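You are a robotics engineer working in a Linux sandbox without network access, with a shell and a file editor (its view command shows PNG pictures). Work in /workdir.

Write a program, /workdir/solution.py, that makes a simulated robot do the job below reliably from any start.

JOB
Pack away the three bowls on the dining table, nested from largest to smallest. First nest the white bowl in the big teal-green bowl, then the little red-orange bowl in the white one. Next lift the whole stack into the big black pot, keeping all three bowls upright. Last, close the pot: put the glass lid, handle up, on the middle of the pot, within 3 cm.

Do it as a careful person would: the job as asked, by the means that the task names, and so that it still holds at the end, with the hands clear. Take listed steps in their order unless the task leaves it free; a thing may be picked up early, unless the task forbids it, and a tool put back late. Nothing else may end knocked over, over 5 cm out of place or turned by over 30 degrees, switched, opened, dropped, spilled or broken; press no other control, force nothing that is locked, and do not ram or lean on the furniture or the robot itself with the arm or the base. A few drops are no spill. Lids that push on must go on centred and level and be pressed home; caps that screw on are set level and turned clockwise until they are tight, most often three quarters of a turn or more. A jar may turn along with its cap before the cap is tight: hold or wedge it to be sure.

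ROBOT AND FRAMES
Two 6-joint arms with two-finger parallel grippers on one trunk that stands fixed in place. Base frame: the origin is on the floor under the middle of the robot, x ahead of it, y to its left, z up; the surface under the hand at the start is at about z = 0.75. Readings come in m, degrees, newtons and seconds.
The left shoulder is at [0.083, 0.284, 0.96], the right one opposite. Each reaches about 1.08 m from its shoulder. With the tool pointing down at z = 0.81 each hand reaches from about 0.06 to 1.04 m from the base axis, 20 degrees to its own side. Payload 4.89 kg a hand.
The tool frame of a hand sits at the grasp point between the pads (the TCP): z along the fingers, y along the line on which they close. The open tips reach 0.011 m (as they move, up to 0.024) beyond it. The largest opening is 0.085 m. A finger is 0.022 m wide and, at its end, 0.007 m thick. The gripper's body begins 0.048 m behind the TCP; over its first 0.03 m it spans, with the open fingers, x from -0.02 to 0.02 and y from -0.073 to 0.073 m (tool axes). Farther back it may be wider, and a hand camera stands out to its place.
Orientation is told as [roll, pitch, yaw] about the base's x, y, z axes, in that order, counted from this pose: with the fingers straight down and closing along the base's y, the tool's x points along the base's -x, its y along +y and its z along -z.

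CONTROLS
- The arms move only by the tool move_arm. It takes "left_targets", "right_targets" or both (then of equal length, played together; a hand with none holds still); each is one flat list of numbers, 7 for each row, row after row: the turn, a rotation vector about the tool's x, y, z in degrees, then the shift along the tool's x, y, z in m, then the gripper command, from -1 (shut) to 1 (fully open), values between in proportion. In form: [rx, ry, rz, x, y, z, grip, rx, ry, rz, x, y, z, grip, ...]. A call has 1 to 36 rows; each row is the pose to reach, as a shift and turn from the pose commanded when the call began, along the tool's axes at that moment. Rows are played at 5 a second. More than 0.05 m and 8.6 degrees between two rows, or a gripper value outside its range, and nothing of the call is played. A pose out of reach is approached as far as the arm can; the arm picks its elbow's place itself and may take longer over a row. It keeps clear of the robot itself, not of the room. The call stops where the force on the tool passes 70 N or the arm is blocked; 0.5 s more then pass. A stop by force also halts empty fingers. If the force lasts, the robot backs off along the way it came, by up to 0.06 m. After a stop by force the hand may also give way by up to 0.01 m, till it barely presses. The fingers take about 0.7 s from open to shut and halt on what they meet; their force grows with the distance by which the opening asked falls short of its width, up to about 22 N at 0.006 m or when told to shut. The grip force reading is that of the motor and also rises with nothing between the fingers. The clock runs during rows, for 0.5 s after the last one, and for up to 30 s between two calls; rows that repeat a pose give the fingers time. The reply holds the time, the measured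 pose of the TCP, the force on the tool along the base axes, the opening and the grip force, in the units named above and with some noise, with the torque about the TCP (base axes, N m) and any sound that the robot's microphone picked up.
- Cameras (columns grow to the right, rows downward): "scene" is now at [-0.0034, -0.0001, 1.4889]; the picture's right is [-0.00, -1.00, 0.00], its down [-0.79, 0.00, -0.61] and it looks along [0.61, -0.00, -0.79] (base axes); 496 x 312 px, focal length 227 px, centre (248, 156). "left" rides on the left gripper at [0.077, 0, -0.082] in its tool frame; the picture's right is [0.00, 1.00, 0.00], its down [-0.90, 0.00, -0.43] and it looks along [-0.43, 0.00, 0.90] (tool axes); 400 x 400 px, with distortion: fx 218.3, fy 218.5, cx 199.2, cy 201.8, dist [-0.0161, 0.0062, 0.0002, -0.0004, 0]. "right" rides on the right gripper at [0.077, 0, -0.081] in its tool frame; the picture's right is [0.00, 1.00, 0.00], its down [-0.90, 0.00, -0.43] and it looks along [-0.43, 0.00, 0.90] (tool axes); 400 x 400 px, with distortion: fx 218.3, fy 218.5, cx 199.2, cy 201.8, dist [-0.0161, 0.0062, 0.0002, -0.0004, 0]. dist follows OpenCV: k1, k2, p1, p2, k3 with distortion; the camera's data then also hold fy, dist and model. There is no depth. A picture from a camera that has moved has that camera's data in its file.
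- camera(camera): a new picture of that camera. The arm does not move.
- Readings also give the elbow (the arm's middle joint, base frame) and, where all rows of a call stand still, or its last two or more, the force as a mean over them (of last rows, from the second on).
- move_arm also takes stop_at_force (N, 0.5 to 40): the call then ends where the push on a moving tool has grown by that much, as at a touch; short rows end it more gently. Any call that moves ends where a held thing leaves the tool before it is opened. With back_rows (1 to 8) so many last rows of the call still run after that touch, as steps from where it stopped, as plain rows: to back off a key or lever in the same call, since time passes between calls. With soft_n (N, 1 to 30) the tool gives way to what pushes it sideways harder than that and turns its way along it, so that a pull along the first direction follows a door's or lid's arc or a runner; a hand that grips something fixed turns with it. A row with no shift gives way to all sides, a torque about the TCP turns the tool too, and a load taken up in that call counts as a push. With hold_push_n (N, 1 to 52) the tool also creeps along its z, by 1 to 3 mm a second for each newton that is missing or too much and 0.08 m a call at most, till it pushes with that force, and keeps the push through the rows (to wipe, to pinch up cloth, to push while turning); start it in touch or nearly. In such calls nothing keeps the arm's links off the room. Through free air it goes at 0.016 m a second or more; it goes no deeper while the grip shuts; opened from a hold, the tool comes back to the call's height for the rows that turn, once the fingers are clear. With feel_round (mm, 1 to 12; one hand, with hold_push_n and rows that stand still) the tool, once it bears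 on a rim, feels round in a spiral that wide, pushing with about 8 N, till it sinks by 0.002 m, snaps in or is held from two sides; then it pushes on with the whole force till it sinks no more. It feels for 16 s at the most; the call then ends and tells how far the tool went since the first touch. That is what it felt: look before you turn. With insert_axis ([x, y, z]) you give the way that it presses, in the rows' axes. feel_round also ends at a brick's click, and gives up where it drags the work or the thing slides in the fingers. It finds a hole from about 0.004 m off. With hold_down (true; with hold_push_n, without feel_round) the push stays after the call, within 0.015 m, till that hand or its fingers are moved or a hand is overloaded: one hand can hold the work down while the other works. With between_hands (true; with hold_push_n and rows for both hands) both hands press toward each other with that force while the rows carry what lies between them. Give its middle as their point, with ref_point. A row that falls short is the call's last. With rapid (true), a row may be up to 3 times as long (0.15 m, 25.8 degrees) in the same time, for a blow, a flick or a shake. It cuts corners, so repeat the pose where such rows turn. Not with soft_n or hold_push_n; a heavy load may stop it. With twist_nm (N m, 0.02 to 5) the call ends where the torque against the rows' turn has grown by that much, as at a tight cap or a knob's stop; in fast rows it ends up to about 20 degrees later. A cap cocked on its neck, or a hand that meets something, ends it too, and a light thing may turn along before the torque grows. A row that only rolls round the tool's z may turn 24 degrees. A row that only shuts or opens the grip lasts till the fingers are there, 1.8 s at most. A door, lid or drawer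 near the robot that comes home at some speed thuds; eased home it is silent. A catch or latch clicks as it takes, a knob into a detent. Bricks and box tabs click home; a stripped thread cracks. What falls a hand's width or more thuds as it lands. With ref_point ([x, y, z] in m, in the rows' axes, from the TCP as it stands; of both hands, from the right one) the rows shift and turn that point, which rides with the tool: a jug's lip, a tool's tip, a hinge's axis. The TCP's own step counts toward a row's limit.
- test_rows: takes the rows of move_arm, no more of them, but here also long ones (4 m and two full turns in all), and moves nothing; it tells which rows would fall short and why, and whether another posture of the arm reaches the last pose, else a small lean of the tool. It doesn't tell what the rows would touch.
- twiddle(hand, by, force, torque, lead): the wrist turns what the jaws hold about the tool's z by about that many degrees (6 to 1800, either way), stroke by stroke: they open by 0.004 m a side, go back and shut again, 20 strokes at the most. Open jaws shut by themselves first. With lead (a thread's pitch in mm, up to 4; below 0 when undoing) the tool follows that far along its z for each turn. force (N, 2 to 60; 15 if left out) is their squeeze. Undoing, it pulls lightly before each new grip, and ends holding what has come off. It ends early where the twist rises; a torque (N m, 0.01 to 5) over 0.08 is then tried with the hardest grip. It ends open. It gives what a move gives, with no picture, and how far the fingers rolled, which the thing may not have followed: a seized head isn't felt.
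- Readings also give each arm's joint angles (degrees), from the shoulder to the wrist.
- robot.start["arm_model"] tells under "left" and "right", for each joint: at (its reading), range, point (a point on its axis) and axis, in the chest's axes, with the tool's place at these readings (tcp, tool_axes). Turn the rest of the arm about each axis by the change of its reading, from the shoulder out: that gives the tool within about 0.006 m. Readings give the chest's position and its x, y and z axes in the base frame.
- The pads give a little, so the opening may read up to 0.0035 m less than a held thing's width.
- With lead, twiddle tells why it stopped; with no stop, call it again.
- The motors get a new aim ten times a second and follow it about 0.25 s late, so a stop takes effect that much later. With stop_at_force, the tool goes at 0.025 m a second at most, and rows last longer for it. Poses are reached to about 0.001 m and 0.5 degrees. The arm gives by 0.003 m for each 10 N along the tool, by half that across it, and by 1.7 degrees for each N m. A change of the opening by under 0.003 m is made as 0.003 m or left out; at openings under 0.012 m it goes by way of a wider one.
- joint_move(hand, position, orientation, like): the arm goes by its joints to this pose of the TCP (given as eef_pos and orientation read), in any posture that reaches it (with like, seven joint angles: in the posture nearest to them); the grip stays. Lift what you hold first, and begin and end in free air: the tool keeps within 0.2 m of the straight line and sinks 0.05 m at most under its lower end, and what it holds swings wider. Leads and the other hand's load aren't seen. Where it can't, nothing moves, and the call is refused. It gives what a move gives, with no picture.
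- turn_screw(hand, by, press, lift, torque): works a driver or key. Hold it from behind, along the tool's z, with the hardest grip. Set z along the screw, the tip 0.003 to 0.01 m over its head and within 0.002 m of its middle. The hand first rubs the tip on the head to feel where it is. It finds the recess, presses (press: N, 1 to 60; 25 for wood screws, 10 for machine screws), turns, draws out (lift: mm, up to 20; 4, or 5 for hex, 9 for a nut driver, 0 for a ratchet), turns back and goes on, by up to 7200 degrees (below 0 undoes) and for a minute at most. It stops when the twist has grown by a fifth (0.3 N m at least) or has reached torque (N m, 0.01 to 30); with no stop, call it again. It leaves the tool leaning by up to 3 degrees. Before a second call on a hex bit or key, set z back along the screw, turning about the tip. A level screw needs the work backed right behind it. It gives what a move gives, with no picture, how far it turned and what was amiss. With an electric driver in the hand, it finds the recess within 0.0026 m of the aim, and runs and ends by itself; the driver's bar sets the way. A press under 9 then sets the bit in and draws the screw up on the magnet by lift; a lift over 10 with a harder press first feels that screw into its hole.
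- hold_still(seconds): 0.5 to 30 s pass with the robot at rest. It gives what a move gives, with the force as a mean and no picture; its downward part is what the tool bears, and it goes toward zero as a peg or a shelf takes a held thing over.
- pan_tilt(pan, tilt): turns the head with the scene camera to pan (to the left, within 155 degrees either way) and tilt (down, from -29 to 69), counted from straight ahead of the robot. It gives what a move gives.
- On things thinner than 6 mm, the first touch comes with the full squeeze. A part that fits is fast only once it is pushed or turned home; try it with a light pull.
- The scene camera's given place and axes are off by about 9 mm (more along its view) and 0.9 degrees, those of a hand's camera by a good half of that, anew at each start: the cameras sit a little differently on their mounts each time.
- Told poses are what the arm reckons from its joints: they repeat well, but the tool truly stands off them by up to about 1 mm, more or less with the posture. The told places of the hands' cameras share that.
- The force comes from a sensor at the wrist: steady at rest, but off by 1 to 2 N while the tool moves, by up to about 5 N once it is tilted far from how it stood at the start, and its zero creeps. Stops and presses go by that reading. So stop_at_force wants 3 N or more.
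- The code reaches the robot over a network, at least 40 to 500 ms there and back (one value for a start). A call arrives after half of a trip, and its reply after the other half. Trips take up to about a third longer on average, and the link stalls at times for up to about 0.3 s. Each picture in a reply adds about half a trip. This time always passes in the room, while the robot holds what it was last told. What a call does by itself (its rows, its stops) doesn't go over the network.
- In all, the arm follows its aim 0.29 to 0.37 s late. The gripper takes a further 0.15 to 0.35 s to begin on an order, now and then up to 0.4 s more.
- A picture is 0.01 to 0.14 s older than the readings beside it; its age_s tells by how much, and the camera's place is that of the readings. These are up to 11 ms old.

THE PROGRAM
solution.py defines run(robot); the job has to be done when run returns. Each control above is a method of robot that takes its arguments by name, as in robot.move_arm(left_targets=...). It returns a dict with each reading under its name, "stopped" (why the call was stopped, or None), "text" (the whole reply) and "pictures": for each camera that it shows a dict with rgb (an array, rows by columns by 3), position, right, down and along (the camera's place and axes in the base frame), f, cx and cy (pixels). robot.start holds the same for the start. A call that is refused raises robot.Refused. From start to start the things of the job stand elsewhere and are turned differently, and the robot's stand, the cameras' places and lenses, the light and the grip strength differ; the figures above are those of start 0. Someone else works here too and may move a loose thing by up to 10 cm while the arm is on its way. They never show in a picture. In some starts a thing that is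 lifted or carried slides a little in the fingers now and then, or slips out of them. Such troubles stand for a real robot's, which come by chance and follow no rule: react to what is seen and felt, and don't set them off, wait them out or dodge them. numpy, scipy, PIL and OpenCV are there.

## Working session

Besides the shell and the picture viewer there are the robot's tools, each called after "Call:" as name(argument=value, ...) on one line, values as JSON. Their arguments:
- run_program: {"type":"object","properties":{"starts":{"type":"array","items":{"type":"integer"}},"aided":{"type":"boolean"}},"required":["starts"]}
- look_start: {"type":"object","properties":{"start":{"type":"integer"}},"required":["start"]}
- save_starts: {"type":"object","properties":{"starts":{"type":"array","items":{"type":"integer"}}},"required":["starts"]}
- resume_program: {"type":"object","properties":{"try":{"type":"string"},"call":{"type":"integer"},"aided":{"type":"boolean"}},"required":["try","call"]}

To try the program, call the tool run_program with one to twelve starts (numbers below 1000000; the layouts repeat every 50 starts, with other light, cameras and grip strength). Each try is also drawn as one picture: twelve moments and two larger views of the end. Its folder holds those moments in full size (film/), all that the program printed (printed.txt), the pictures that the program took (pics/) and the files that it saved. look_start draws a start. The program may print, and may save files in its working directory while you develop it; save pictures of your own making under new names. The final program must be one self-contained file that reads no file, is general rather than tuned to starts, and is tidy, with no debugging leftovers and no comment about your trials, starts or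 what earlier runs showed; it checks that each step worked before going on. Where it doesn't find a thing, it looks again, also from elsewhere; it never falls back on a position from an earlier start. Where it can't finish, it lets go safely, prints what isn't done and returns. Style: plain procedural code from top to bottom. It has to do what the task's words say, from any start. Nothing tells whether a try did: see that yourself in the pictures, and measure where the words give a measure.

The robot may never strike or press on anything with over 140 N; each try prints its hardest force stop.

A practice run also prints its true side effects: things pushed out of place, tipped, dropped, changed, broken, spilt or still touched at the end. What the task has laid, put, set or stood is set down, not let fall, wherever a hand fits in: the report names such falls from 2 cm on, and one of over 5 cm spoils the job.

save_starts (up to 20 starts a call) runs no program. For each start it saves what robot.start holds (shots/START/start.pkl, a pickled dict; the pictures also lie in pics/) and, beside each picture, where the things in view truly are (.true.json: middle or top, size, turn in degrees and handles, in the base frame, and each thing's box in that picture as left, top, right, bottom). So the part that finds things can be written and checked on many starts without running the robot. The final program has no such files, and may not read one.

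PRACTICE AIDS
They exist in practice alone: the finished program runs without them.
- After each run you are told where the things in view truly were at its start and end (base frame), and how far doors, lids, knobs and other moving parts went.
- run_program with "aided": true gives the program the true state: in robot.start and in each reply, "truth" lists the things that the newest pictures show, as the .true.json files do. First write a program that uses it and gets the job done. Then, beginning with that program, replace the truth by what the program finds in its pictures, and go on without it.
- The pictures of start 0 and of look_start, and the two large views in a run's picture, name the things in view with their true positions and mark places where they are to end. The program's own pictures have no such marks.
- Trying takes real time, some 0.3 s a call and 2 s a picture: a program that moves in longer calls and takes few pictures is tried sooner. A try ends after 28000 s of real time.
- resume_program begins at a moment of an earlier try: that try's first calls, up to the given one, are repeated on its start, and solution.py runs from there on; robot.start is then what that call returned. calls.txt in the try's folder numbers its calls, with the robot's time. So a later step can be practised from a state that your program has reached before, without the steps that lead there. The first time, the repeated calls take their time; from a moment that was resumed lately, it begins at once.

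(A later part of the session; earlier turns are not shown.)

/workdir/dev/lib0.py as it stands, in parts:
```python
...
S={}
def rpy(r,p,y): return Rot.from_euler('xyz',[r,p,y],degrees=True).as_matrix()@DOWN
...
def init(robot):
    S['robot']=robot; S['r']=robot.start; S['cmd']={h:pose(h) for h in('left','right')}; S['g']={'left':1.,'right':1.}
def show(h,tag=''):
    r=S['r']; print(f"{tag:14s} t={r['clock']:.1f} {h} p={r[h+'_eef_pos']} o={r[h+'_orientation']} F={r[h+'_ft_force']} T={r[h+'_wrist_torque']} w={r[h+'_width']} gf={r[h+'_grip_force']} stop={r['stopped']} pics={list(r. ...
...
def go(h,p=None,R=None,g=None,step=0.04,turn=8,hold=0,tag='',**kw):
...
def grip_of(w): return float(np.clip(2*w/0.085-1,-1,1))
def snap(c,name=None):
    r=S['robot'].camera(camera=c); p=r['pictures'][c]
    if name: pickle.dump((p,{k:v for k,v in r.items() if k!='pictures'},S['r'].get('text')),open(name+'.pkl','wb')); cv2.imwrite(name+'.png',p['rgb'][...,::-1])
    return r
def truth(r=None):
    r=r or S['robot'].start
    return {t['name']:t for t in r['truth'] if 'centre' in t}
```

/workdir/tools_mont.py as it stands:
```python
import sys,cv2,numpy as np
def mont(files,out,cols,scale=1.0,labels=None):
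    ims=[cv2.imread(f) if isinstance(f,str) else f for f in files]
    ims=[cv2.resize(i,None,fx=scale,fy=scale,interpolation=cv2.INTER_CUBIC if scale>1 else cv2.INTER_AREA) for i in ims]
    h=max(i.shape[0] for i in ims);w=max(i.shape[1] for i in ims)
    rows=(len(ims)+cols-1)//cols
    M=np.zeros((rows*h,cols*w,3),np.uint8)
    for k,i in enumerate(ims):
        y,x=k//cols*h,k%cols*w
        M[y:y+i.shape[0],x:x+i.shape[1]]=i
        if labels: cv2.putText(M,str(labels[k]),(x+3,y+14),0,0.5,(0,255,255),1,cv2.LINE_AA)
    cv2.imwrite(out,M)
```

Call:
run_program(starts=[0], aided=true)

```text
start 0: the program ran to its end; ended at 32 s after 18 calls; force stops 0; side effects: none; picture: runs/002_start0/film.png
truly, at the start (base frame, m): soup bowl middle [0.38, 0.333, 0.783], turned -136.0 degrees; snack bowl middle [0.414, 0.056, 0.796], turned 8.0 degrees; salsa bowl middle [0.61, 0.37, 0.772], turned 90.0 degrees; stock pot top [0.72, 0.08, 0.755], turned 90.0 degrees; pot lid middle [0.564, -0.264, 0.783], turned 11.0 degrees; stock pot middle [0.72, 0.08, 0.816], turned 90.0 degrees; domino middle [0.564, 0.409, 0.754], turned 160.0 degrees; domino middle [0.582, 0.461, 0.754], turned 137.0 degrees; domino middle [0.57, 0.511, 0.754], turned -176.0 degrees; domino middle [0.644, 0.46, 0.754], turned 152.0 degrees; domino middle [0.627, 0.51, 0.754], turned -118.0 degrees; domino box middle [0.43, 0.6, 0.775], turned 94.0 degrees; domino middle [0.692, 0.493, 0.754], turned 164.0 degrees; domino middle [0.535, 0.597, 0.754], turned -26.0 degrees; domino middle [0.621, 0.581, 0.754], turned 157.0 degrees; domino middle [0.734, 0.462, 0.754], turned -129.0 degrees
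truly, at the end (base frame, m): soup bowl middle [0.38, 0.333, 0.783], turned -136.0 degrees; snack bowl middle [0.414, 0.056, 0.796], turned 8.0 degrees; salsa bowl middle [0.61, 0.37, 0.772], turned 90.0 degrees; stock pot top [0.72, 0.08, 0.755], turned 90.0 degrees; pot lid middle [0.564, -0.264, 0.783], turned 11.0 degrees; stock pot middle [0.72, 0.08, 0.816], turned 90.0 degrees; domino middle [0.564, 0.409, 0.754], turned 160.0 degrees; domino middle [0.582, 0.461, 0.754], turned 137.0 degrees; domino middle [0.57, 0.511, 0.754], turned -176.0 degrees; domino middle [0.644, 0.46, 0.754], turned 152.0 degrees; domino middle [0.627, 0.51, 0.754], turned -118.0 degrees; domino box middle [0.43, 0.6, 0.775], turned 94.0 degrees; domino middle [0.692, 0.493, 0.754], turned 164.0 degrees; domino middle [0.535, 0.597, 0.754], turned -26.0 degrees; domino middle [0.734, 0.462, 0.754], turned -129.0 degrees; domino middle [0.621, 0.581, 0.754], turned 157.0 degrees
t_ft_force: [-0.1, 0.0, -0.1]
left_wrist_torque: [0.01, -0.03, 0.0]
left_width: 0.0
left_grip_force: 17.9
left_joint angles: [16.5, 2.4, 0.0, 101.2, 103.6, 89.9, 106.4]
left_elbow: [0.0749, 0.4079, 1.3852]
right_eef_pos: [0.4996, 0.036, 1.1149]
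right_orientation: [0.1, -64.4, 90.0]
right_ft_force: [0.0, 0.3, -0.5]
right_wrist_torque: [0.07, 0.05, 0.05]
right_width: 0.0852
right_grip_force: 0.1
right_joint angles: [12.9, 7.6, 0.0, 113.7, 145.9, 28.4, -62.4]
right_elbow: [0.1132, -0.401, 1.381]
right joints allow a turn about the tool's z of: [230.0, -110.0]
chest position: [0.0001, -0.0002, 0.96]
chest axes: [[1.0, 0.0, 0.0], [0.0, 1.0, 0.0], [0.0, 0.0, 1.0]]
head pan, tilt: [-0.1, 52.3]
               t=14.2 left p=[0.5002, 0.15, 1.0502] o=[0.1, 0.1, 89.9] F=[-0.2, 0.0, 0.1] T=[0.01, -0.03, 0.0] w=0.0 gf=17.4 stop=None pics=[]
               t=17.0 left p=[0.5003, 0.15, 1.0502] o=[0.1, 0.1, 90.0] F=[-0.3, 0.0, -0.1] T=[0.02, -0.05, 0.0] w=0.012 gf=0.0 stop=None pics=[]
               t=19.7 left p=[0.5003, 0.15, 1.0502] o=[0.1, 0.1, 89.9] F=[0.0, -0.3, -0.2] T=[0.05, 0.0, 0.0] w=0.02 gf=0.1 stop=None pics=[]
               t=22.6 left p=[0.5003, 0.15, 1.0502] o=[0.1, 0.1, 90.0] F=[-0.1, -0.2, 0.0] T=[0.04, -0.03, 0.0] w=0.04 gf=0.0 stop=None pics=[]
               t=25.6 left p=[0.5003, 0.15, 1.0502] o=[0.1, 0.1, 90.0] F=[-0.2, -0.1, 0.2] T=[0.02, -0.04, 0.0] w=0.0852 gf=0.1 stop=None pics=[]
               t=28.6 right p=[0.4999, -0.2006, 1.1504] o=[-0.2, -0.3, 90.1] F=[-0.3, -0.1, -0.3] T=[0.0, -0.05, 0.01] w=0.0852 gf=0.1 stop=None pics=[]
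               t=31.9 left p=[0.4994, 0.3501, 1.1001] o=[0.0, 0.2, -0.1] F=[0.3, 0.0, 0.3] T=[0.0, 0.03, 0.0] w=0.0852 gf=0.1 stop=None pics=[]
clock: 31.9
left_eef_pos: [0.4994, 0.3501, 1.1001]
left_orientation: [0.0, 0.2, -0.1]
left_ft_force: [0.3, 0.0, 0.3]
left_wrist_torque: [0.0, 0.03, 0.0]
left_width: 0.0852
left_grip_force: 0.1
left_joint angles: [-8.4, -8.8, 0.0, 104.3, 95.3, 90.1, -8.5]
left_elbow: [-0.0032, 0.4041, 1.38]
right_eef_pos: [0.4999, -0.2003, 1.1503]
right_orientation: [-0.2, -0.2, 90.1]
right_ft_force: [-0.3, 0.1, -0.2]
right_wrist_torque: [-0.01, -0.03, 0.01]
right_width: 0.0852
right_grip_force: 0.1
right_joint angles: [10.7, -2.7, 0.0, 91.6, 89.2, 89.9, -79.4]
right_elbow: [0.039, -0.417, 1.385]
left joints allow a turn about the tool's z of: [160.0, -180.0]
chest position: [0.0, -0.0002, 0.96]
chest axes: [[1.0, 0.0, 0.0001], [0.0, 1.0, 0.0], [-0.0001, 0.0, 1.0]]
head pan, tilt: [-0.1, 52.3]
```

```bash
cd /workdir; ls -R runs/002_start0 | head -60; head -70 runs/002_start0/printed.txt | cut -c1-700; cat runs/002_start0/calls.txt | cut -c1-200; python3 -c "
from tools_mont import *
mont([f'runs/002_start0/grip{w}.png' for w in (0,12,20,85)],'v/a.png',2,2.0)
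"
```

```text
runs/002_start0:
a0.pkl
a0.png
calls.txt
film
film.png
grip0.pkl
grip0.png
grip12.pkl
grip12.png
grip20.pkl
grip20.png
grip40.pkl
grip40.png
grip85.pkl
grip85.png
pics
printed.txt
solution.py

runs/002_start0/film:
00_0s.png
01_6s.png
02_6s.png
03_12s.png
04_12s.png
05_20s.png
06_20s.png
07_26s.png
08_26s.png
09_32s.png
10_32s.png
11_32s.png

runs/002_start0/pics:
000_left.json
000_left.png
000_right.json
000_right.png
000_scene.json
000_scene.png
002_right.json
002_right.png
010_right.json
010_right.png
012_right.json
012_right.png
015_right.json
015_right.png
017_right.json
017_right.png
020_right.json
020_right.png
<class 'list'> [{'name': 'soup bowl', 'centre': [0.38, 0.333, 0.783], 'size': [0.15, 0.15, 0.065], 'yaw': -136.0, 'tilt': 0, 'foot_top_z': [0.75, 0.815]}, {'name': 'snack bowl', 'centre': [0.414, 0.056, 0.796], 'size': [0.21, 0.21, 0.091], 'yaw': 8.0, 'tilt': 0, 'foot_top_z': [0.75, 0.841]}, {'name': 'salsa bowl', 'centre': [0.61, 0.37, 0.772], 'size': [0.1, 0.1, 0.043], 'yaw': 90.0, 'tilt': 2, 'foot_top_z': [0.749, 0.795]}, {'name': 'stock pot', 'top': [0.72, 0.08, 0.755], 'size': [0.168, 0.168], 'yaw': 90.0}, {'name': 'pot lid', 'centre': [0.564, -0.264, 0.783], 'size': [0.256, 0.256, 0.067], 'yaw': 11.0, 
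               t=2.4 right p=[0.45, -0.1503, 1.0996] o=[0.0, -0.1, 0.1] F=[0.4, 0.0, 0.0] T=[-0.01, 0.08, 0.01] w=0.0 gf=17.5 stop=None pics=[]
clock: 2.4
left_eef_pos: [0.4903, 0.3579, 1.0596]
left_orientation: [0.0, 0.0, 0.0]
left_ft_force: [0.0, -0.5, 0.2]
left_mean force: [-0.11, -0.24, 0.13]
left_wrist_torque: [0.05, 0.0, 0.0]
left_width: 0.0852
left_grip_force: 0.0
left_joint angles: [-9.7, -9.6, 0.0, 111.0, 101.4, 90.0, -9.8]
left_elbow: [-0.0079, 0.4011, 1.3788]
right_eef_pos: [0.45, -0.1503, 1.0996]
right_orientation: [0.0, -0.1, 0.1]
right_ft_force: [0.4, 0.0, 0.0]
right_mean force: [-0.06, -0.11, 0.27]
right_wrist_torque: [-0.01, 0.08, 0.01]
right_width: 0.0
right_grip_force: 17.5
right_joint angles: [18.3, -4.7, 0.0, 100.9, 96.2, 90.1, 18.1]
right_elbow: [0.0239, -0.4239, 1.3839]
right joints allow a turn about the tool's z of: [150.0, -190.0]
chest position: [0.0001, -0.0002, 0.96]
chest axes: [[1.0, 0.0, 0.0], [0.0, 1.0, 0.0], [0.0, 0.0, 1.0]]
head pan, tilt: [-0.1, 52.3]
dict_keys(['stopped', 'text', 'clock', 'left_eef_pos', 'left_orientation', 'left_ft_force', 'left_mean force', 'left_wrist_torque', 'left_width', 'left_grip_force', 'left_joint angles', 'left_elbow', 'right_eef_pos', 'right_orientation', 'right_ft_force', 'right_mean force', 'right_wrist_torque', 'right_width', 'right_grip_force', 'right_joint angles', 'right_elbow', "right joints allow a turn about the tool's z of", 'chest position', 'chest axes', 'head pan, tilt', 'truth', 'pictures'])
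taken
dict_keys(['stopped', 'text', 'taken', 'truth', 'pictures'])
{'stopped': None, 'text': 'right hand would fall short: row 1 (row 1: joint 3 at its end (1 is at the shoulder); short by 0.201 m and 0.0 degrees; no clear posture reaches the last pose from here)', 'right hand would fall short': 'row 1 (row 1: joint 3 at its end (1 is at the shoulder); short by 0.201 m and 0.0 degrees; no clear posture reaches the last pose from here)', 'truth': [{'name': 'soup bowl', 'centre': [0.38, 0.333, 0.783], 'size': [0.15, 0.15, 0.065], 'yaw': -136.0, 'tilt': 0, 'foot_top_z': [0.75, 0.815]}, {'name': 'snack bowl', 'centre': [0.414, 0.056, 0.796], 'size': [0.21, 0.21, 0.091], 'yaw': 8.0, 'tilt': 0, 'foot_top_z': [0.75, 0.841]}, {'name': 'salsa bowl', 'centre': [0.61,
               t=6.4 left p=[0.5005, 0.1497, 1.0501] o=[0.1, -0.1, 90.0] F=[0.3, 0.0, 0.0] T=[-0.02, 0.04, 0.0] w=0.0 gf=17.5 stop=None pics=[]
               t=9.7 right p=[0.5005, -0.1502, 1.1497] o=[0.0, -0.2, 90.1] F=[-0.7, -0.1, -0.2] T=[0.0, -0.08, -0.02] w=0.0852 gf=0.1 stop=None pics=[]
               t=12.3 right p=[0.4996, 0.036, 1.1149] o=[0.1, -64.4, 90.0] F=[0.0, 0.3, -0.5] T=[0.07, 0.05, 0.05] w=0.0852 gf=0.1 stop=None pics=[]
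clock: 12.3
left_eef_pos: [0.5002, 0.15, 1.0502]
left_orientation: [0.1, 0.1, 89.9]
left_ft_force: [-0.1, 0.0, -0.1]
left_wrist_torque: [0.01, -0.03, 0.0]
left_width: 0.0
left_grip_force: 17.9
left_joint angles: [16.5, 2.4, 0.0, 101.2, 103.6, 89.9, 106.4]
left_elbow: [0.0749, 0.4079, 1.3852]
right_eef_pos: [0.4996, 0.036, 1.1149]
right_orientation: [0.1, -64.4, 90.0]
right_ft_force: [0.0, 0.3, -0.5]
right_wrist_torque: [0.07, 0.05, 0.05]
right_width: 0.0852
right_grip_force: 0.1
right_joint angles: [12.9, 7.6, 0.0, 113.7, 145.9, 28.4, -62.4]
right_elbow: [0.1132, -0.401, 1.381]
right joints allow a turn about the tool's z of: [230.0, -110.0]
chest position: [0.0001, -0.0002, 0.96]
chest axes: [[1.0, 0.0, 0.0], [0.0, 1.0, 0.0], [0.0, 0.0, 1.0]]
head pan, tilt: [-0.1, 52.3]
               t=14.2 left p=[0.5002, 0.15, 1.0502] o=[0.1, 0.1, 89.9] F=[-0.2, 0.0, 0.1] T=[0.01, -0.03, 0.0] w=0.0 gf=17.4 stop=None pics=[]
               t=17.0 left p=[0.5003, 0.15, 1.0502] o=[0.1, 0.1, 90.0] F=[-0.3, 0.0, -0.1] T=[0.02, -0.05, 0.0] w=0.012 gf=0.0 stop=None pics=[]
               t=19.7 left p=[0.5003, 0.15, 1.0502] o=[0.1, 0.1, 89.9] F=[0.0, -0.3, -0.2] T=[0.05, 0.0, 0.0] w=0.02 gf=0.1 stop=None pics=[]
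               t=22.6 left p=[0.5003, 0.15, 1.0502] o=[0.1, 0.1, 90.0] F=[-0.1, -0.2, 0.0] T=[0.04, -0.03, 0.0] w=0.04 gf=0.0 stop=None pics=[]
               t=25.6 left p=[0.5003, 0.15, 1.0502] o=[0.1, 0.1, 90.0] F=[-0.2, -0.1, 0.2] T=[0.02, -0.04, 0.0] w=0.0852 gf=0.1 stop=None pics=[]
               t=28.6 right p=[0.4999, -0.2006, 1.1504] o=[-0.2, -0.3, 90.1] F=[-0.3, -0.1, -0.3] T=[0.0, -0.05, 0.01] w=0.0852 gf=0.1 stop=None pics=[]
               t=31.9 left p=[0.4994, 0.3501, 1.1001] o=[0.0, 0.2, -0.1] F=[0.3, 0.0, 0.3] T=[0.0, 0.03, 0.0] w=0.0852 gf=0.1 stop=None pics=[]
clock: 31.9
left_eef_pos: [0.4994, 0.3501, 1.1001]
left_orientation: [0.0, 0.2, -0.1]
left_ft_force: [0.3, 0.0, 0.3]
left_wrist_torque: [0.0, 0.03, 0.0]
left_width: 0.0852
left_grip_force: 0.1
left_joint angles: [-8.4, -8.8, 0.0, 104.3, 95.3, 90.1, -8.5]
left_elbow: [-0.0032, 0.4041, 1.38]
right_eef_pos: [0.4999, -0.2003, 1.1503]
1 2.4 s move_arm
2 2.6 s camera
3 3.0 s test_rows
4 6.4 s move_arm
5 9.7 s move_arm
6 12.3 s move_arm
7 14.2 s move_arm
8 14.4 s camera
9 17.0 s move_arm
10 17.3 s camera
11 19.7 s move_arm
12 19.9 s camera
13 22.6 s move_arm
14 22.8 s camera
15 25.6 s move_arm
16 25.9 s camera
17 28.6 s move_arm
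18 31.9 s move_arm
```

View /workdir/v/a.png

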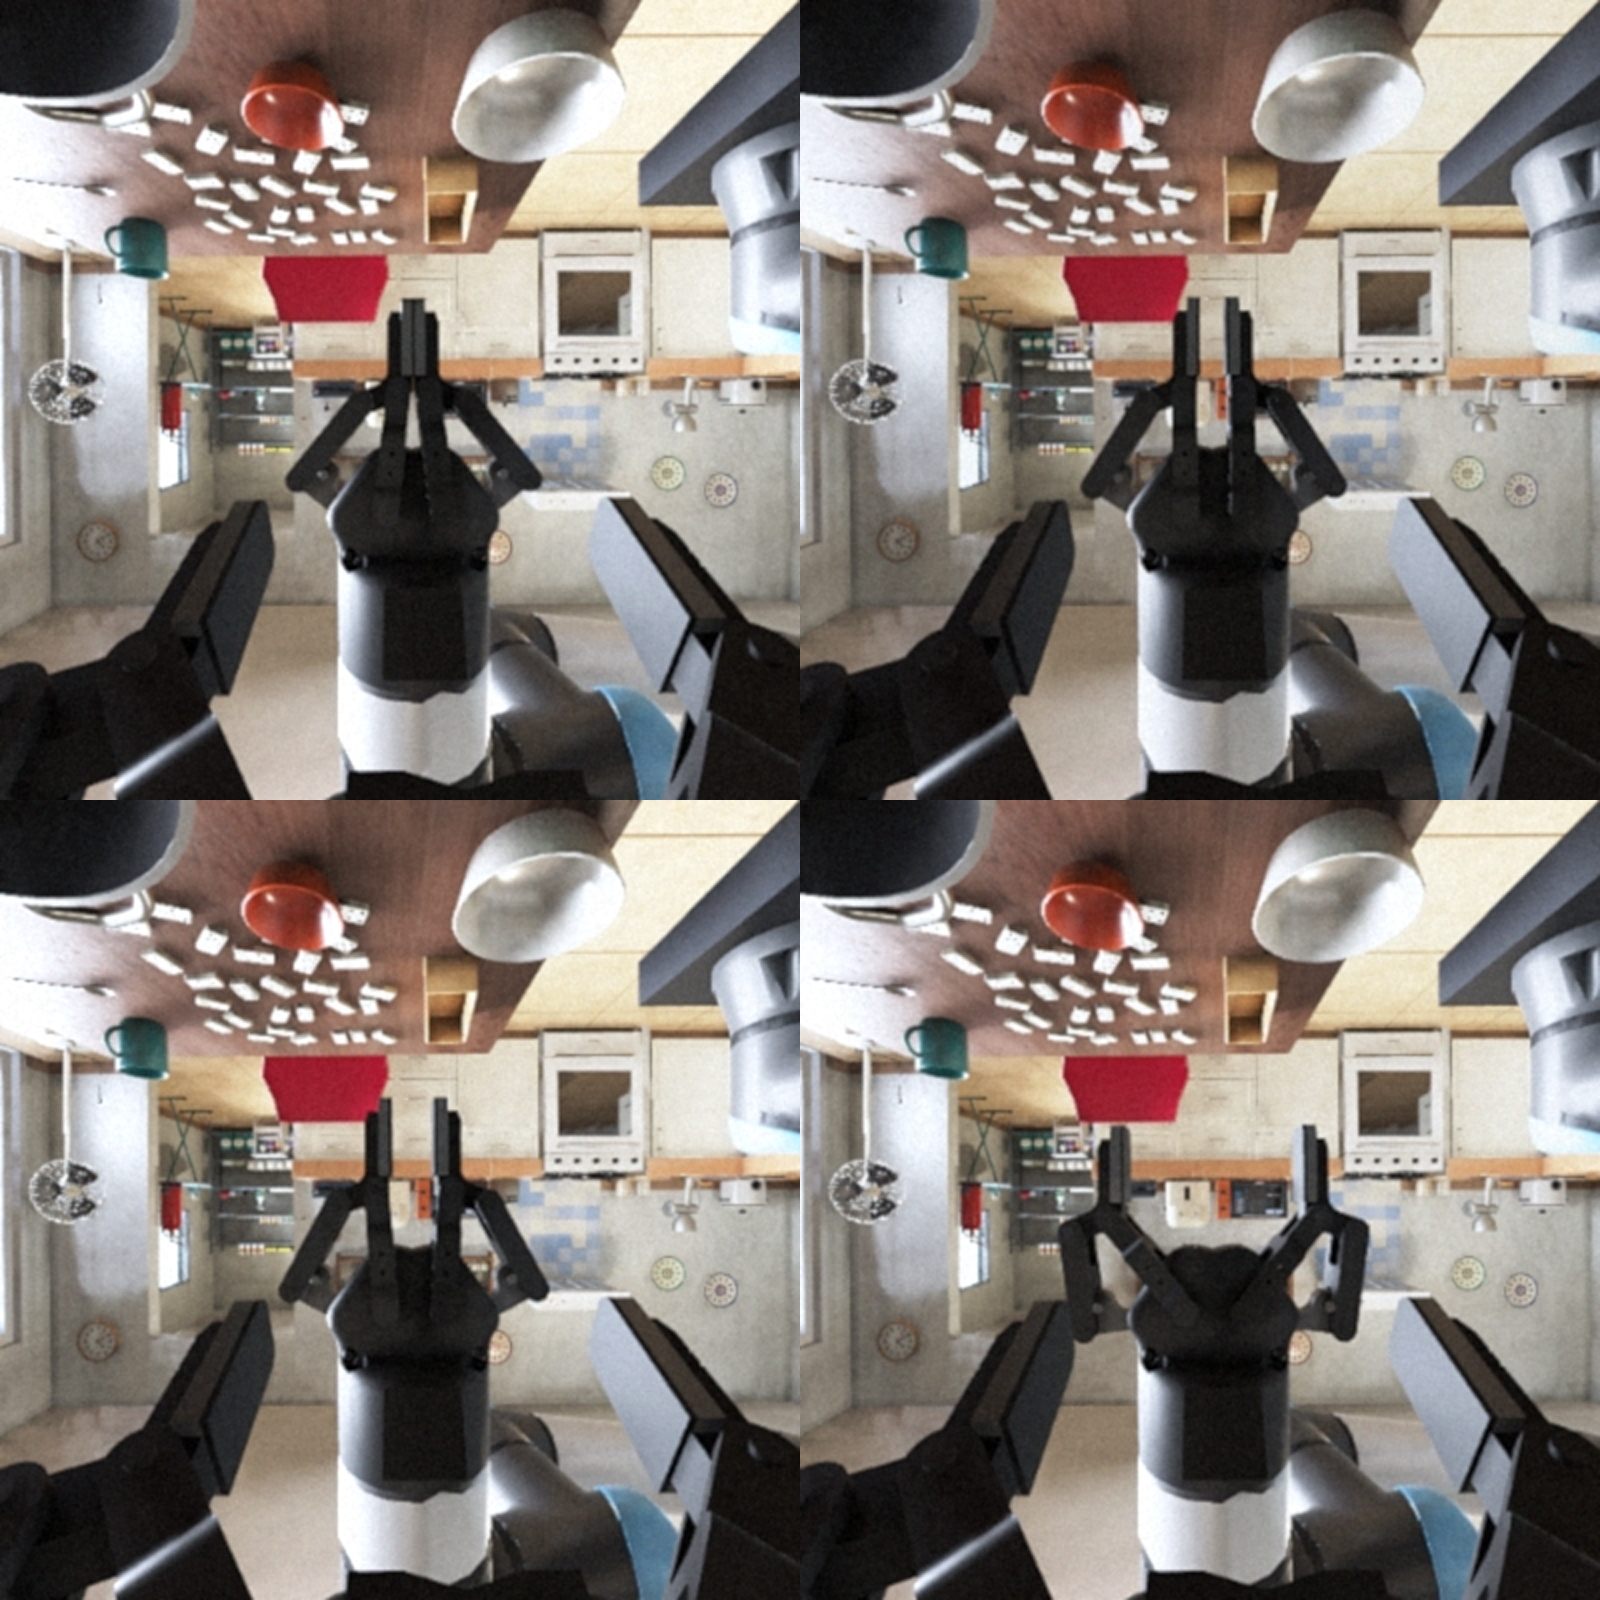

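```bash
cd /workdir; cat >> dev/lib0.py <<'E'
def rim_pose(c,r,zrim,az,lean,depth,sgn):
    u=np.array([np.cos(np.radians(az)),np.sin(np.radians(az)),0]); ez=np.array([0,0,1.]); a=np.radians(lean)
    z=-(np.cos(a)*ez+np.sin(a)*u); y=sgn*(np.cos(a)*u-np.sin(a)*ez); x=np.cross(y,z)
    P=np.array([c[0],c[1],zrim])+r*u
    return P+(depth-0.024)*z, np.c_[x,y,z]
def cam_pose(cam,yaw,pitch=-64.5):
    R=Rot.from_euler('z',yaw,degrees=True).as_matrix()@rpy(0,pitch,0)
    return np.array(cam)-R@np.array([0.077,0,-0.081]),R
def still(h,tag='still',t=1.0):
    r=S['robot'].hold_still(seconds=t); S['r']=r; show(h,tag); print('      mean',r[h+'_mean force']); return r
E
cat > dev/e2.py <<'E'
def run(robot):
    init(robot); T=truth()
    go('right',[0.5,-0.25,1.15],rpy(0,0,90),g=1)
    p,R=cam_pose([0.47,-0.14,1.0],90); go('right',p,R)
    for name,r,h,az,lean,depth in (('soup bowl',0.075,0.065,90,15,0.025),('salsa bowl',0.05,0.043,-90,15,0.018),('snack bowl',0.105,0.091,90,15,0.03)):
        c=T[name]['centre']; sg=1 if az>0 else -1
        p,R=rim_pose(c,r-0.002,0.75+h,az,lean,depth,sg)
        go('left',p+[0,0,0.2],R,g=grip_of(0.03)); still('left','zero')
        go('left',p-0.05*R[:,2]); go('left',p,step=0.015,hold=2,tag='down')
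        go('left',g=-1,hold=4,tag='shut'); still('left')
        snap('left',name[:3]+'_shut')
        go('left',p+[0,0,0.03],step=0.006,tag='lift'); still('left')
        snap('left',name[:3]+'_lift')
        go('left',p+[0,0,0.2],step=0.02,tag='up')
        q=p+np.array([0.47-c[0],0.16-c[1],1.0-0.75-h])
        go('left',q,step=0.02); still('left')
        r_=snap('right',name[:3]+'_side'); print([t for t in r_['truth'] if t['name']==name])
        snap('left',name[:3]+'_held')
        go('left',p+[0,0,0.2],step=0.02); go('left',p+[0,0,0.02],step=0.02)
        go('left',p-[0,0,0.002],step=0.005,hold=2,tag='set')
        go('left',g=grip_of(0.03),hold=3); go('left',p-0.06*R[:,2]); go('left',p+[0,0,0.2])
E
cat dev/lib0.py dev/e2.py > solution.py
```

```text
(no output)
```

Call:
run_program(starts=[0], aided=true)

```text
start 0: the program ran to its end; ended at 124 s after 65 calls; force stops 0; side effects: none; picture: runs/003_start0/film.png
truly, at the start (base frame, m): soup bowl middle [0.38, 0.333, 0.783], turned -136.0 degrees; snack bowl middle [0.414, 0.056, 0.796], turned 8.0 degrees; salsa bowl middle [0.61, 0.37, 0.772], turned 90.0 degrees; stock pot top [0.72, 0.08, 0.755], turned 90.0 degrees; pot lid middle [0.564, -0.264, 0.783], turned 11.0 degrees; stock pot middle [0.72, 0.08, 0.816], turned 90.0 degrees; domino middle [0.564, 0.409, 0.754], turned 160.0 degrees; domino middle [0.582, 0.461, 0.754], turned 137.0 degrees; domino middle [0.57, 0.511, 0.754], turned -176.0 degrees; domino middle [0.644, 0.46, 0.754], turned 152.0 degrees; domino middle [0.627, 0.51, 0.754], turned -118.0 degrees; domino box middle [0.43, 0.6, 0.775], turned 94.0 degrees; domino middle [0.692, 0.493, 0.754], turned 164.0 degrees; domino middle [0.535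, 0.597, 0.754], turned -26.0 degrees; domino middle [0.621, 0.581, 0.754], turned 157.0 degrees; domino middle [0.734, 0.462, 0.754], turned -129.0 degrees
truly, at the end (base frame, m): soup bowl middle [0.382, 0.336, 0.783], turned -135.0 degrees; snack bowl middle [0.425, 0.06, 0.796], turned 15.0 degrees; salsa bowl middle [0.61, 0.368, 0.772], turned 90.0 degrees; pot lid middle [0.564, -0.264, 0.783], turned 11.0 degrees; stock pot middle [0.72, 0.08, 0.816], turned 90.0 degrees; domino middle [0.564, 0.41, 0.754], turned 160.0 degrees; domino middle [0.582, 0.461, 0.754], turned 137.0 degrees
 0.15, -0.42]
               t=91.7 left p=[0.4141, 0.17, 0.8835] o=[-15.1, 0.1, 0.1] F=[0.4, 0.3, -0.1] T=[-0.03, 0.07, 0.02] w=0.03 gf=0.0 stop=None pics=[]
down           t=93.7 left p=[0.4147, 0.158, 0.8351] o=[-15.0, 0.0, 0.1] F=[-0.1, -0.3, -0.1] T=[0.03, 0.0, 0.04] w=0.03 gf=0.0 stop=None pics=[]
shut           t=96.2 left p=[0.4144, 0.1573, 0.8364] o=[-15.5, -0.5, -0.3] F=[-1.5, -0.8, 2.4] T=[-0.28, -0.25, -0.18] w=0.0036 gf=18.4 stop=None pics=[]
still          t=98.0 left p=[0.4144, 0.1573, 0.8364] o=[-15.5, -0.6, -0.2] F=[-1.7, -0.4, 2.3] T=[-0.31, -0.3, -0.16] w=0.0036 gf=17.9 stop=None pics=[]
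      mean [-1.56, -0.73, 2.42]
lift           t=100.4 left p=[0.4144, 0.1578, 0.865] o=[-14.7, -0.1, 0.1] F=[0.0, -0.4, -6.2] T=[0.6, 0.07, 0.03] w=0.004 gf=19.1 stop=None pics=[]
still          t=102.2 left p=[0.4143, 0.1576, 0.8653] o=[-14.7, -0.1, 0.1] F=[0.0, -0.4, -6.0] T=[0.58, 0.06, 0.02] w=0.004 gf=18.7 stop=None pics=[]
      mean [-0.05, -0.59, -6.22]
up             t=105.4 left p=[0.414, 0.158, 1.0349] o=[-15.1, 0.0, 0.0] F=[0.0, -0.1, -6.7] T=[0.51, 0.06, 0.01] w=0.0048 gf=19.9 stop=None pics=[]
               t=107.7 left p=[0.4702, 0.2618, 0.9937] o=[-15.2, 0.0, 0.1] F=[0.0, -0.7, -6.0] T=[0.62, 0.05, 0.02] w=0.0048 gf=20.4 stop=None pics=[]
still          t=109.5 left p=[0.47, 0.2617, 0.9937] o=[-15.2, 0.0, 0.0] F=[-0.2, -0.5, -6.1] T=[0.58, 0.03, 0.03] w=0.0048 gf=20.1 stop=None pics=[]
      mean [-0.09, -0.42, -6.04]
[{'name': 'snack bowl', 'centre': [0.481, 0.166, 0.945], 'size': [0.21, 0.21, 0.091], 'yaw': 15.0, 'tilt': 5, 'foot_top_z': [0.891, 1.0]}]
               t=112.5 left p=[0.4141, 0.1577, 1.0352] o=[-15.1, 0.0, 0.1] F=[-0.2, -0.1, -6.5] T=[0.55, 0.03, 0.05] w=0.0048 gf=19.5 stop=None pics=[]
               t=115.2 left p=[0.4145, 0.158, 0.8553] o=[-15.2, 0.0, 0.0] F=[0.3, 0.0, -6.1] T=[0.53, 0.1, 0.01] w=0.0044 gf=20.1 stop=None pics=[]
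set            t=117.5 left p=[0.4144, 0.1574, 0.836] o=[-15.9, -0.3, 0.0] F=[1.4, -0.1, 3.1] T=[-0.01, -0.03, -0.02] w=0.0032 gf=18.1 stop=None pics=[]
               t=120.6 left p=[0.414, 0.1578, 0.8369] o=[-16.6, -0.2, 0.1] F=[0.1, 0.2, -1.1] T=[-0.07, 0.03, 0.03] w=0.03 gf=0.0 stop=None pics=[]
               t=121.9 left p=[0.4142, 0.1728, 0.8931] o=[-15.2, -0.3, 0.1] F=[-0.1, 0.1, -1.0] T=[-0.05, 0.0, 0.02] w=0.03 gf=0.2 stop=None pics=[]
               t=123.6 left p=[0.4138, 0.1575, 1.0351] o=[-15.1, -0.3, 0.1] F=[0.2, 0.2, -1.1] T=[-0.05, 0.05, 0.01] w=0.03 gf=0.0 stop=None pics=[]
```

```bash
cd /workdir; cut -c1-220 runs/003_start0/printed.txt | sed 's/ pics=\[\]//; s/stop=None//' | grep -v '^   *t=' | head -48; python3 -c "
from tools_mont import *
mont([f'runs/003_start0/{n}_{w}.png' for w in ('side','shut','held') for n in ('sou','sal','sna')],'v/a.png',3,1.3)
"
```

```text
zero           t=10.2 left p=[0.3802, 0.4053, 1.0143] o=[-15.0, 0.1, -0.1] F=[0.4, -0.6, -0.1] T=[0.08, 0.06, 0.01] w=0.03 gf=0.0 
      mean [0.49, -0.37, -0.23]
down           t=14.0 left p=[0.38, 0.4056, 0.8142] o=[-15.0, 0.1, -0.1] F=[0.1, 0.1, -0.3] T=[-0.02, 0.03, 0.03] w=0.03 gf=0.1 
shut           t=16.5 left p=[0.3799, 0.4055, 0.8146] o=[-15.4, -0.2, -0.3] F=[-0.4, -1.4, 1.7] T=[-0.23, -0.1, -0.07] w=0.0036 gf=18.1 
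still          t=18.2 left p=[0.3799, 0.4055, 0.8146] o=[-15.4, -0.2, -0.2] F=[-0.5, -1.2, 1.5] T=[-0.24, -0.09, -0.07] w=0.0036 gf=18.0 
      mean [-0.31, -1.36, 1.57]
lift           t=20.7 left p=[0.3803, 0.4058, 0.8442] o=[-14.8, 0.1, -0.1] F=[0.4, 0.0, -3.2] T=[0.2, 0.05, 0.01] w=0.0032 gf=18.2 
still          t=22.4 left p=[0.3801, 0.4058, 0.8445] o=[-15.0, 0.1, -0.1] F=[0.3, 0.0, -3.4] T=[0.2, 0.05, 0.01] w=0.0032 gf=18.8 
      mean [0.27, -0.09, -3.35]
up             t=25.5 left p=[0.3796, 0.4057, 1.0139] o=[-15.0, 0.1, -0.1] F=[0.0, -0.1, -3.2] T=[0.18, 0.02, 0.02] w=0.0036 gf=18.9 
still          t=30.1 left p=[0.4699, 0.2327, 0.9988] o=[-15.0, 0.1, -0.1] F=[0.0, -0.1, -3.1] T=[0.21, 0.01, 0.02] w=0.0036 gf=18.5 
      mean [0.0, -0.1, -2.92]
[{'name': 'soup bowl', 'centre': [0.471, 0.163, 0.964], 'size': [0.15, 0.15, 0.065], 'yaw': -135.0, 'tilt': 2, 'foot_top_z': [0.928, 1.001]}]
set            t=38.7 left p=[0.3804, 0.4064, 0.8146] o=[-15.6, -0.2, -0.2] F=[-2.0, 1.9, 6.1] T=[-0.11, -0.07, -0.04] w=0.0032 gf=18.6 
zero           t=49.0 left p=[0.6091, 0.3209, 0.9993] o=[14.8, -0.1, 0.1] F=[-0.1, -0.2, 0.5] T=[0.01, -0.03, -0.04] w=0.03 gf=0.1 
      mean [0.06, -0.02, 0.4]
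down           t=53.7 left p=[0.6105, 0.3204, 0.7987] o=[14.8, -0.1, 0.1] F=[-0.2, 0.2, 1.0] T=[-0.06, -0.03, -0.04] w=0.03 gf=0.1 
shut           t=56.1 left p=[0.6104, 0.3206, 0.7994] o=[15.3, -0.1, 0.1] F=[-0.6, 1.7, 3.4] T=[0.17, -0.09, -0.01] w=0.0064 gf=21.3 
still          t=57.9 left p=[0.6104, 0.3205, 0.7994] o=[15.3, -0.1, 0.1] F=[-0.7, 1.6, 3.2] T=[0.12, -0.1, -0.02] w=0.0064 gf=21.7 
      mean [-0.51, 1.49, 3.28]
lift           t=60.4 left p=[0.6102, 0.32, 0.8284] o=[14.7, -0.1, 0.1] F=[-0.2, 0.1, -1.0] T=[-0.08, -0.03, -0.04] w=0.0064 gf=22.0 
still          t=62.1 left p=[0.6102, 0.32, 0.8284] o=[14.7, -0.1, 0.1] F=[-0.3, 0.1, -1.0] T=[-0.07, -0.05, -0.04] w=0.0064 gf=21.8 
      mean [-0.21, 0.12, -1.0]
up             t=65.3 left p=[0.6096, 0.3204, 0.9987] o=[14.9, -0.1, 0.1] F=[-0.3, 0.0, -0.7] T=[-0.06, -0.05, -0.03] w=0.0064 gf=21.8 
still          t=70.5 left p=[0.4706, 0.1102, 1.0054] o=[15.1, -0.1, 0.1] F=[-0.1, 0.1, -0.9] T=[-0.09, -0.01, -0.02] w=0.0064 gf=21.6 
      mean [-0.05, 0.18, -0.84]
[{'name': 'salsa bowl', 'centre': [0.47, 0.158, 0.976], 'size': [0.1, 0.1, 0.043], 'yaw': 90.0, 'tilt': 2, 'foot_top_z': [0.953, 1.0]}]
set            t=79.9 left p=[0.6098, 0.3195, 0.7989] o=[15.6, -0.2, 0.1] F=[-0.6, -1.9, 5.8] T=[0.16, -0.03, 0.01] w=0.0064 gf=21.5 
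zero           t=90.0 left p=[0.4137, 0.1577, 1.0349] o=[-15.0, 0.0, 0.1] F=[0.5, 0.1, -0.5] T=[-0.02, 0.08, 0.01] w=0.03 gf=0.1 
      mean [0.4, 0.15, -0.42]
down           t=93.7 left p=[0.4147, 0.158, 0.8351] o=[-15.0, 0.0, 0.1] F=[-0.1, -0.3, -0.1] T=[0.03, 0.0, 0.04] w=0.03 gf=0.0 
shut           t=96.2 left p=[0.4144, 0.1573, 0.8364] o=[-15.5, -0.5, -0.3] F=[-1.5, -0.8, 2.4] T=[-0.28, -0.25, -0.18] w=0.0036 gf=18.4 
still          t=98.0 left p=[0.4144, 0.1573, 0.8364] o=[-15.5, -0.6, -0.2] F=[-1.7, -0.4, 2.3] T=[-0.31, -0.3, -0.16] w=0.0036 gf=17.9 
      mean [-1.56, -0.73, 2.42]
lift           t=100.4 left p=[0.4144, 0.1578, 0.865] o=[-14.7, -0.1, 0.1] F=[0.0, -0.4, -6.2] T=[0.6, 0.07, 0.03] w=0.004 gf=19.1 
still          t=102.2 left p=[0.4143, 0.1576, 0.8653] o=[-14.7, -0.1, 0.1] F=[0.0, -0.4, -6.0] T=[0.58, 0.06, 0.02] w=0.004 gf=18.7 
      mean [-0.05, -0.59, -6.22]
up             t=105.4 left p=[0.414, 0.158, 1.0349] o=[-15.1, 0.0, 0.0] F=[0.0, -0.1, -6.7] T=[0.51, 0.06, 0.01] w=0.0048 gf=19.9 
still          t=109.5 left p=[0.47, 0.2617, 0.9937] o=[-15.2, 0.0, 0.0] F=[-0.2, -0.5, -6.1] T=[0.58, 0.03, 0.03] w=0.0048 gf=20.1 
      mean [-0.09, -0.42, -6.04]
[{'name': 'snack bowl', 'centre': [0.481, 0.166, 0.945], 'size': [0.21, 0.21, 0.091], 'yaw': 15.0, 'tilt': 5, 'foot_top_z': [0.891, 1.0]}]
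set            t=117.5 left p=[0.4144, 0.1574, 0.836] o=[-15.9, -0.3, 0.0] F=[1.4, -0.1, 3.1] T=[-0.01, -0.03, -0.02] w=0.0032 gf=18.1 
```

View /workdir/v/a.png

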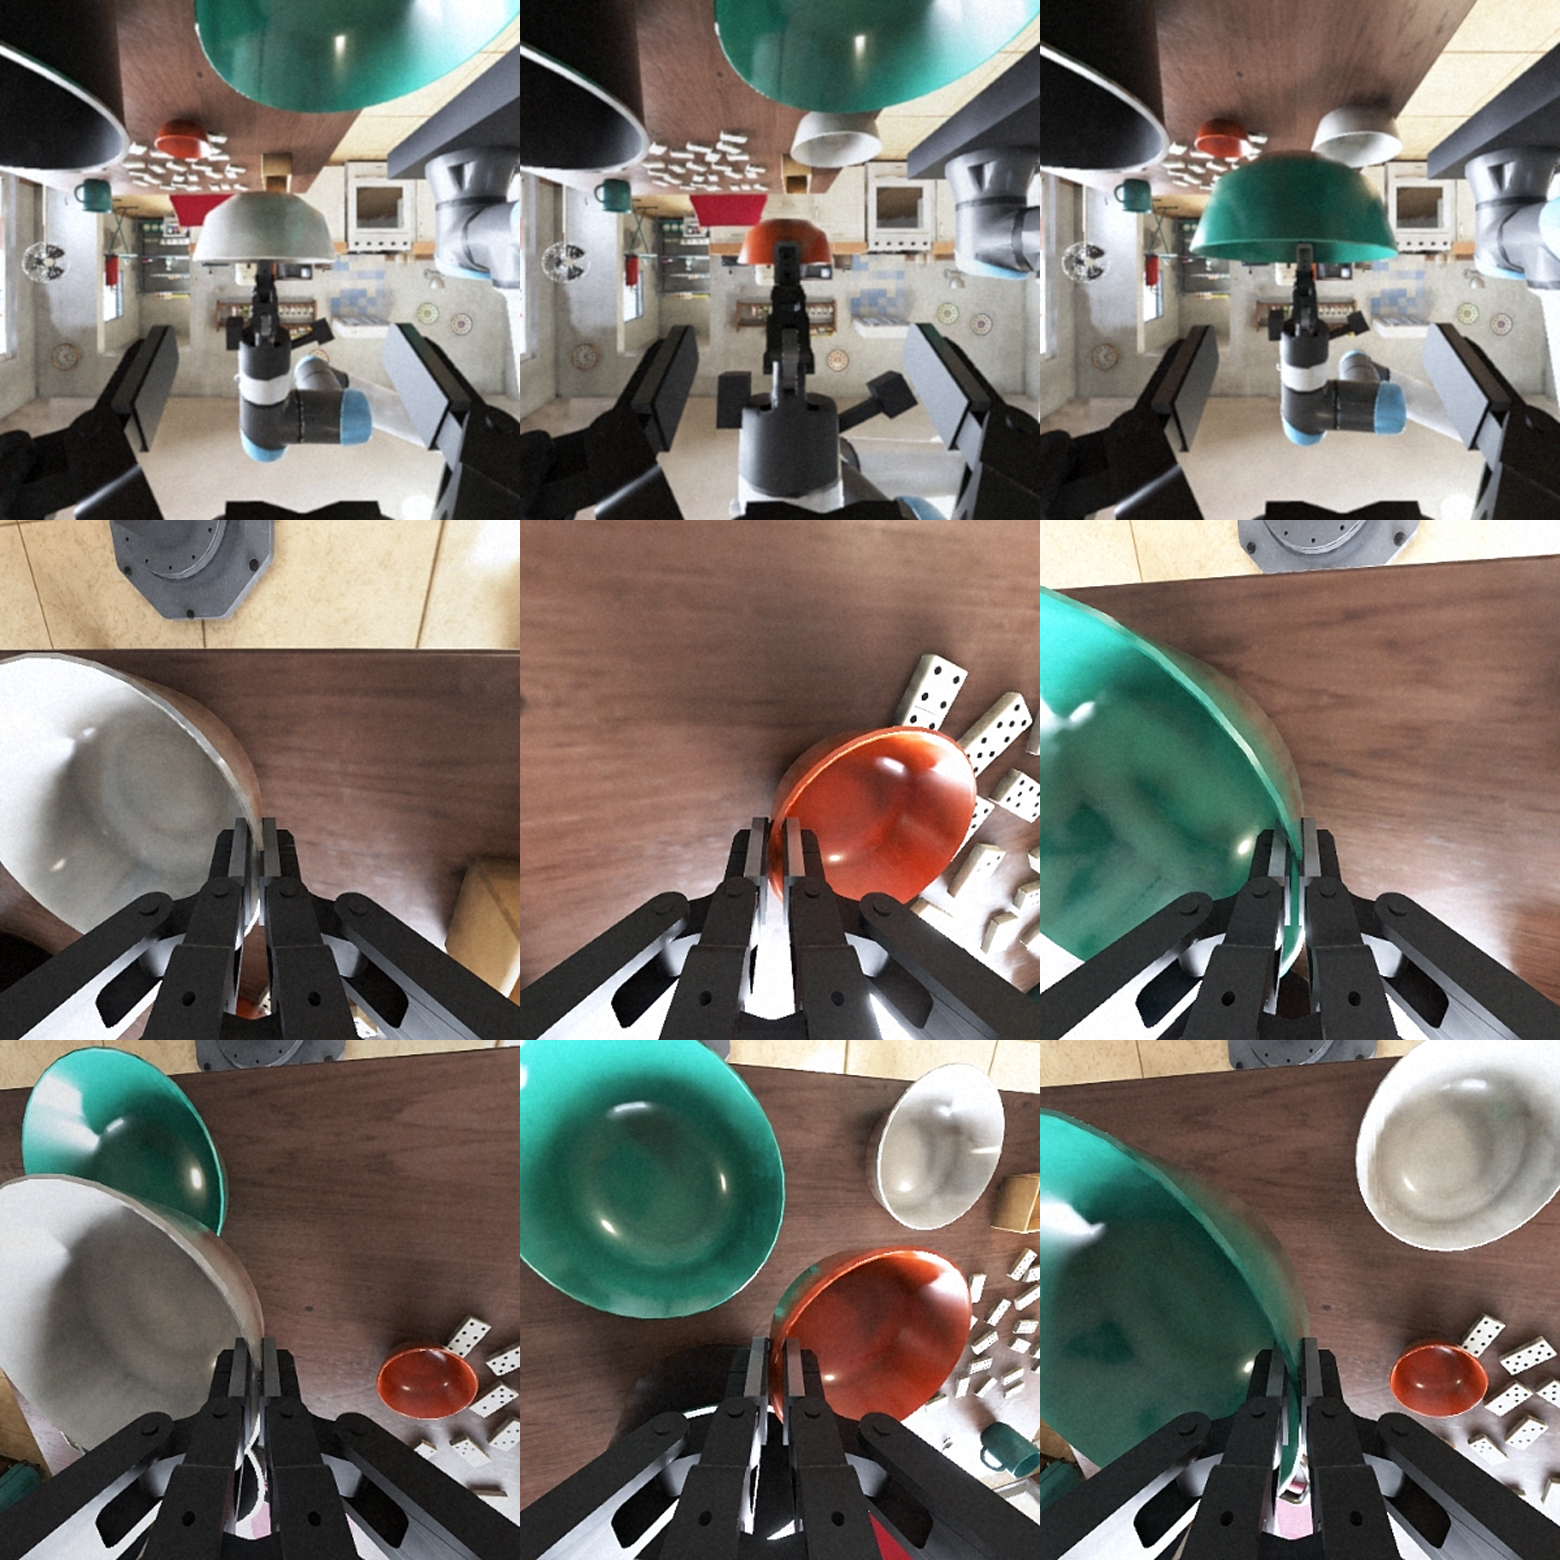

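```bash
cd /workdir; cat >> dev/lib0.py <<'E'
def tell(names=('soup bowl','snack bowl','salsa bowl','stock pot','pot lid'),cam='scene',name=None):
    r=snap(cam,name); T=truth(r)
    for n in names:
        if n in T: t=T[n]; print('      TRUE',n,t['centre'],'yaw',t['yaw'],'tilt',t['tilt'],t['foot_top_z'])
    return T
E
cat > dev/e3.py <<'E'
def run(robot):
    init(robot); T=truth()
    go('right',[0.5,-0.25,1.15],rpy(0,0,0),g=1)
    tc=np.array(T['snack bowl']['centre'])
    for name,r,h,az,lean,depth,zf in (('soup bowl',0.075,0.065,90,14,0.022,0.006),('salsa bowl',0.05,0.043,-90,15,0.016,0.011)):
        c=T[name]['centre']; sg=1 if az>0 else -1
        p,R=rim_pose(c,r-0.002,0.75+h,az,lean,depth,sg)
        go('left',p-0.05*R[:,2]+[0,0,0.1],R,g=grip_of(0.03))
        go('left',p-0.05*R[:,2]); go('left',p,step=0.015,hold=1,tag='down')
        go('left',g=-1,hold=3,tag='shut')
        go('left',p+[0,0,0.12],step=0.02,tag='up')
        q=p+np.array([tc[0]-c[0],tc[1]-c[1],0])
        go('left',q+[0,0,0.12],step=0.025)
        go('left',q+[0,0,zf+0.015],step=0.02,hold=2)
        go('left',q+[0,0,-0.003],step=0.003,stop_at_force=3,tag='set')
        go('left',g=grip_of(0.014),hold=3,tag='open'); p,R=S['cmd']['left']
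        go('left',p-0.04*R[:,2],step=0.015); go('left',p+[0,0,0.2])
        T2=tell()
    c=T2['snack bowl']['centre']
    for depth,lean in ((0.036,14),(0.028,14),(0.02,14)):
        p,R=rim_pose(c,0.103,0.841,90,lean,depth,1)
        go('left',p-0.05*R[:,2]+[0,0,0.02],R,g=grip_of(0.018))
        go('left',p-0.05*R[:,2]); go('left',p,step=0.015,hold=1,tag=f'down {depth}')
        go('left',g=-1,hold=3,tag='shut')
        for dz in (0.015,0.03,0.045):
            go('left',p+[0,0,dz],step=0.005,hold=2,tag='lift'); tell(['snack bowl'],'left')
        still('left',t=5); tell(['snack bowl'],'left',f'stack{int(depth*1000)}')
        go('left',p+[0,0,0.001],step=0.005,hold=2,tag='set')
        go('left',g=grip_of(0.014),hold=3,tag='open')
        go('left',p-0.06*R[:,2],step=0.015)
        c=tell(cam='left')['snack bowl']['centre']
E
cat dev/lib0.py dev/e3.py > solution.py
```

```text
(no output)
```

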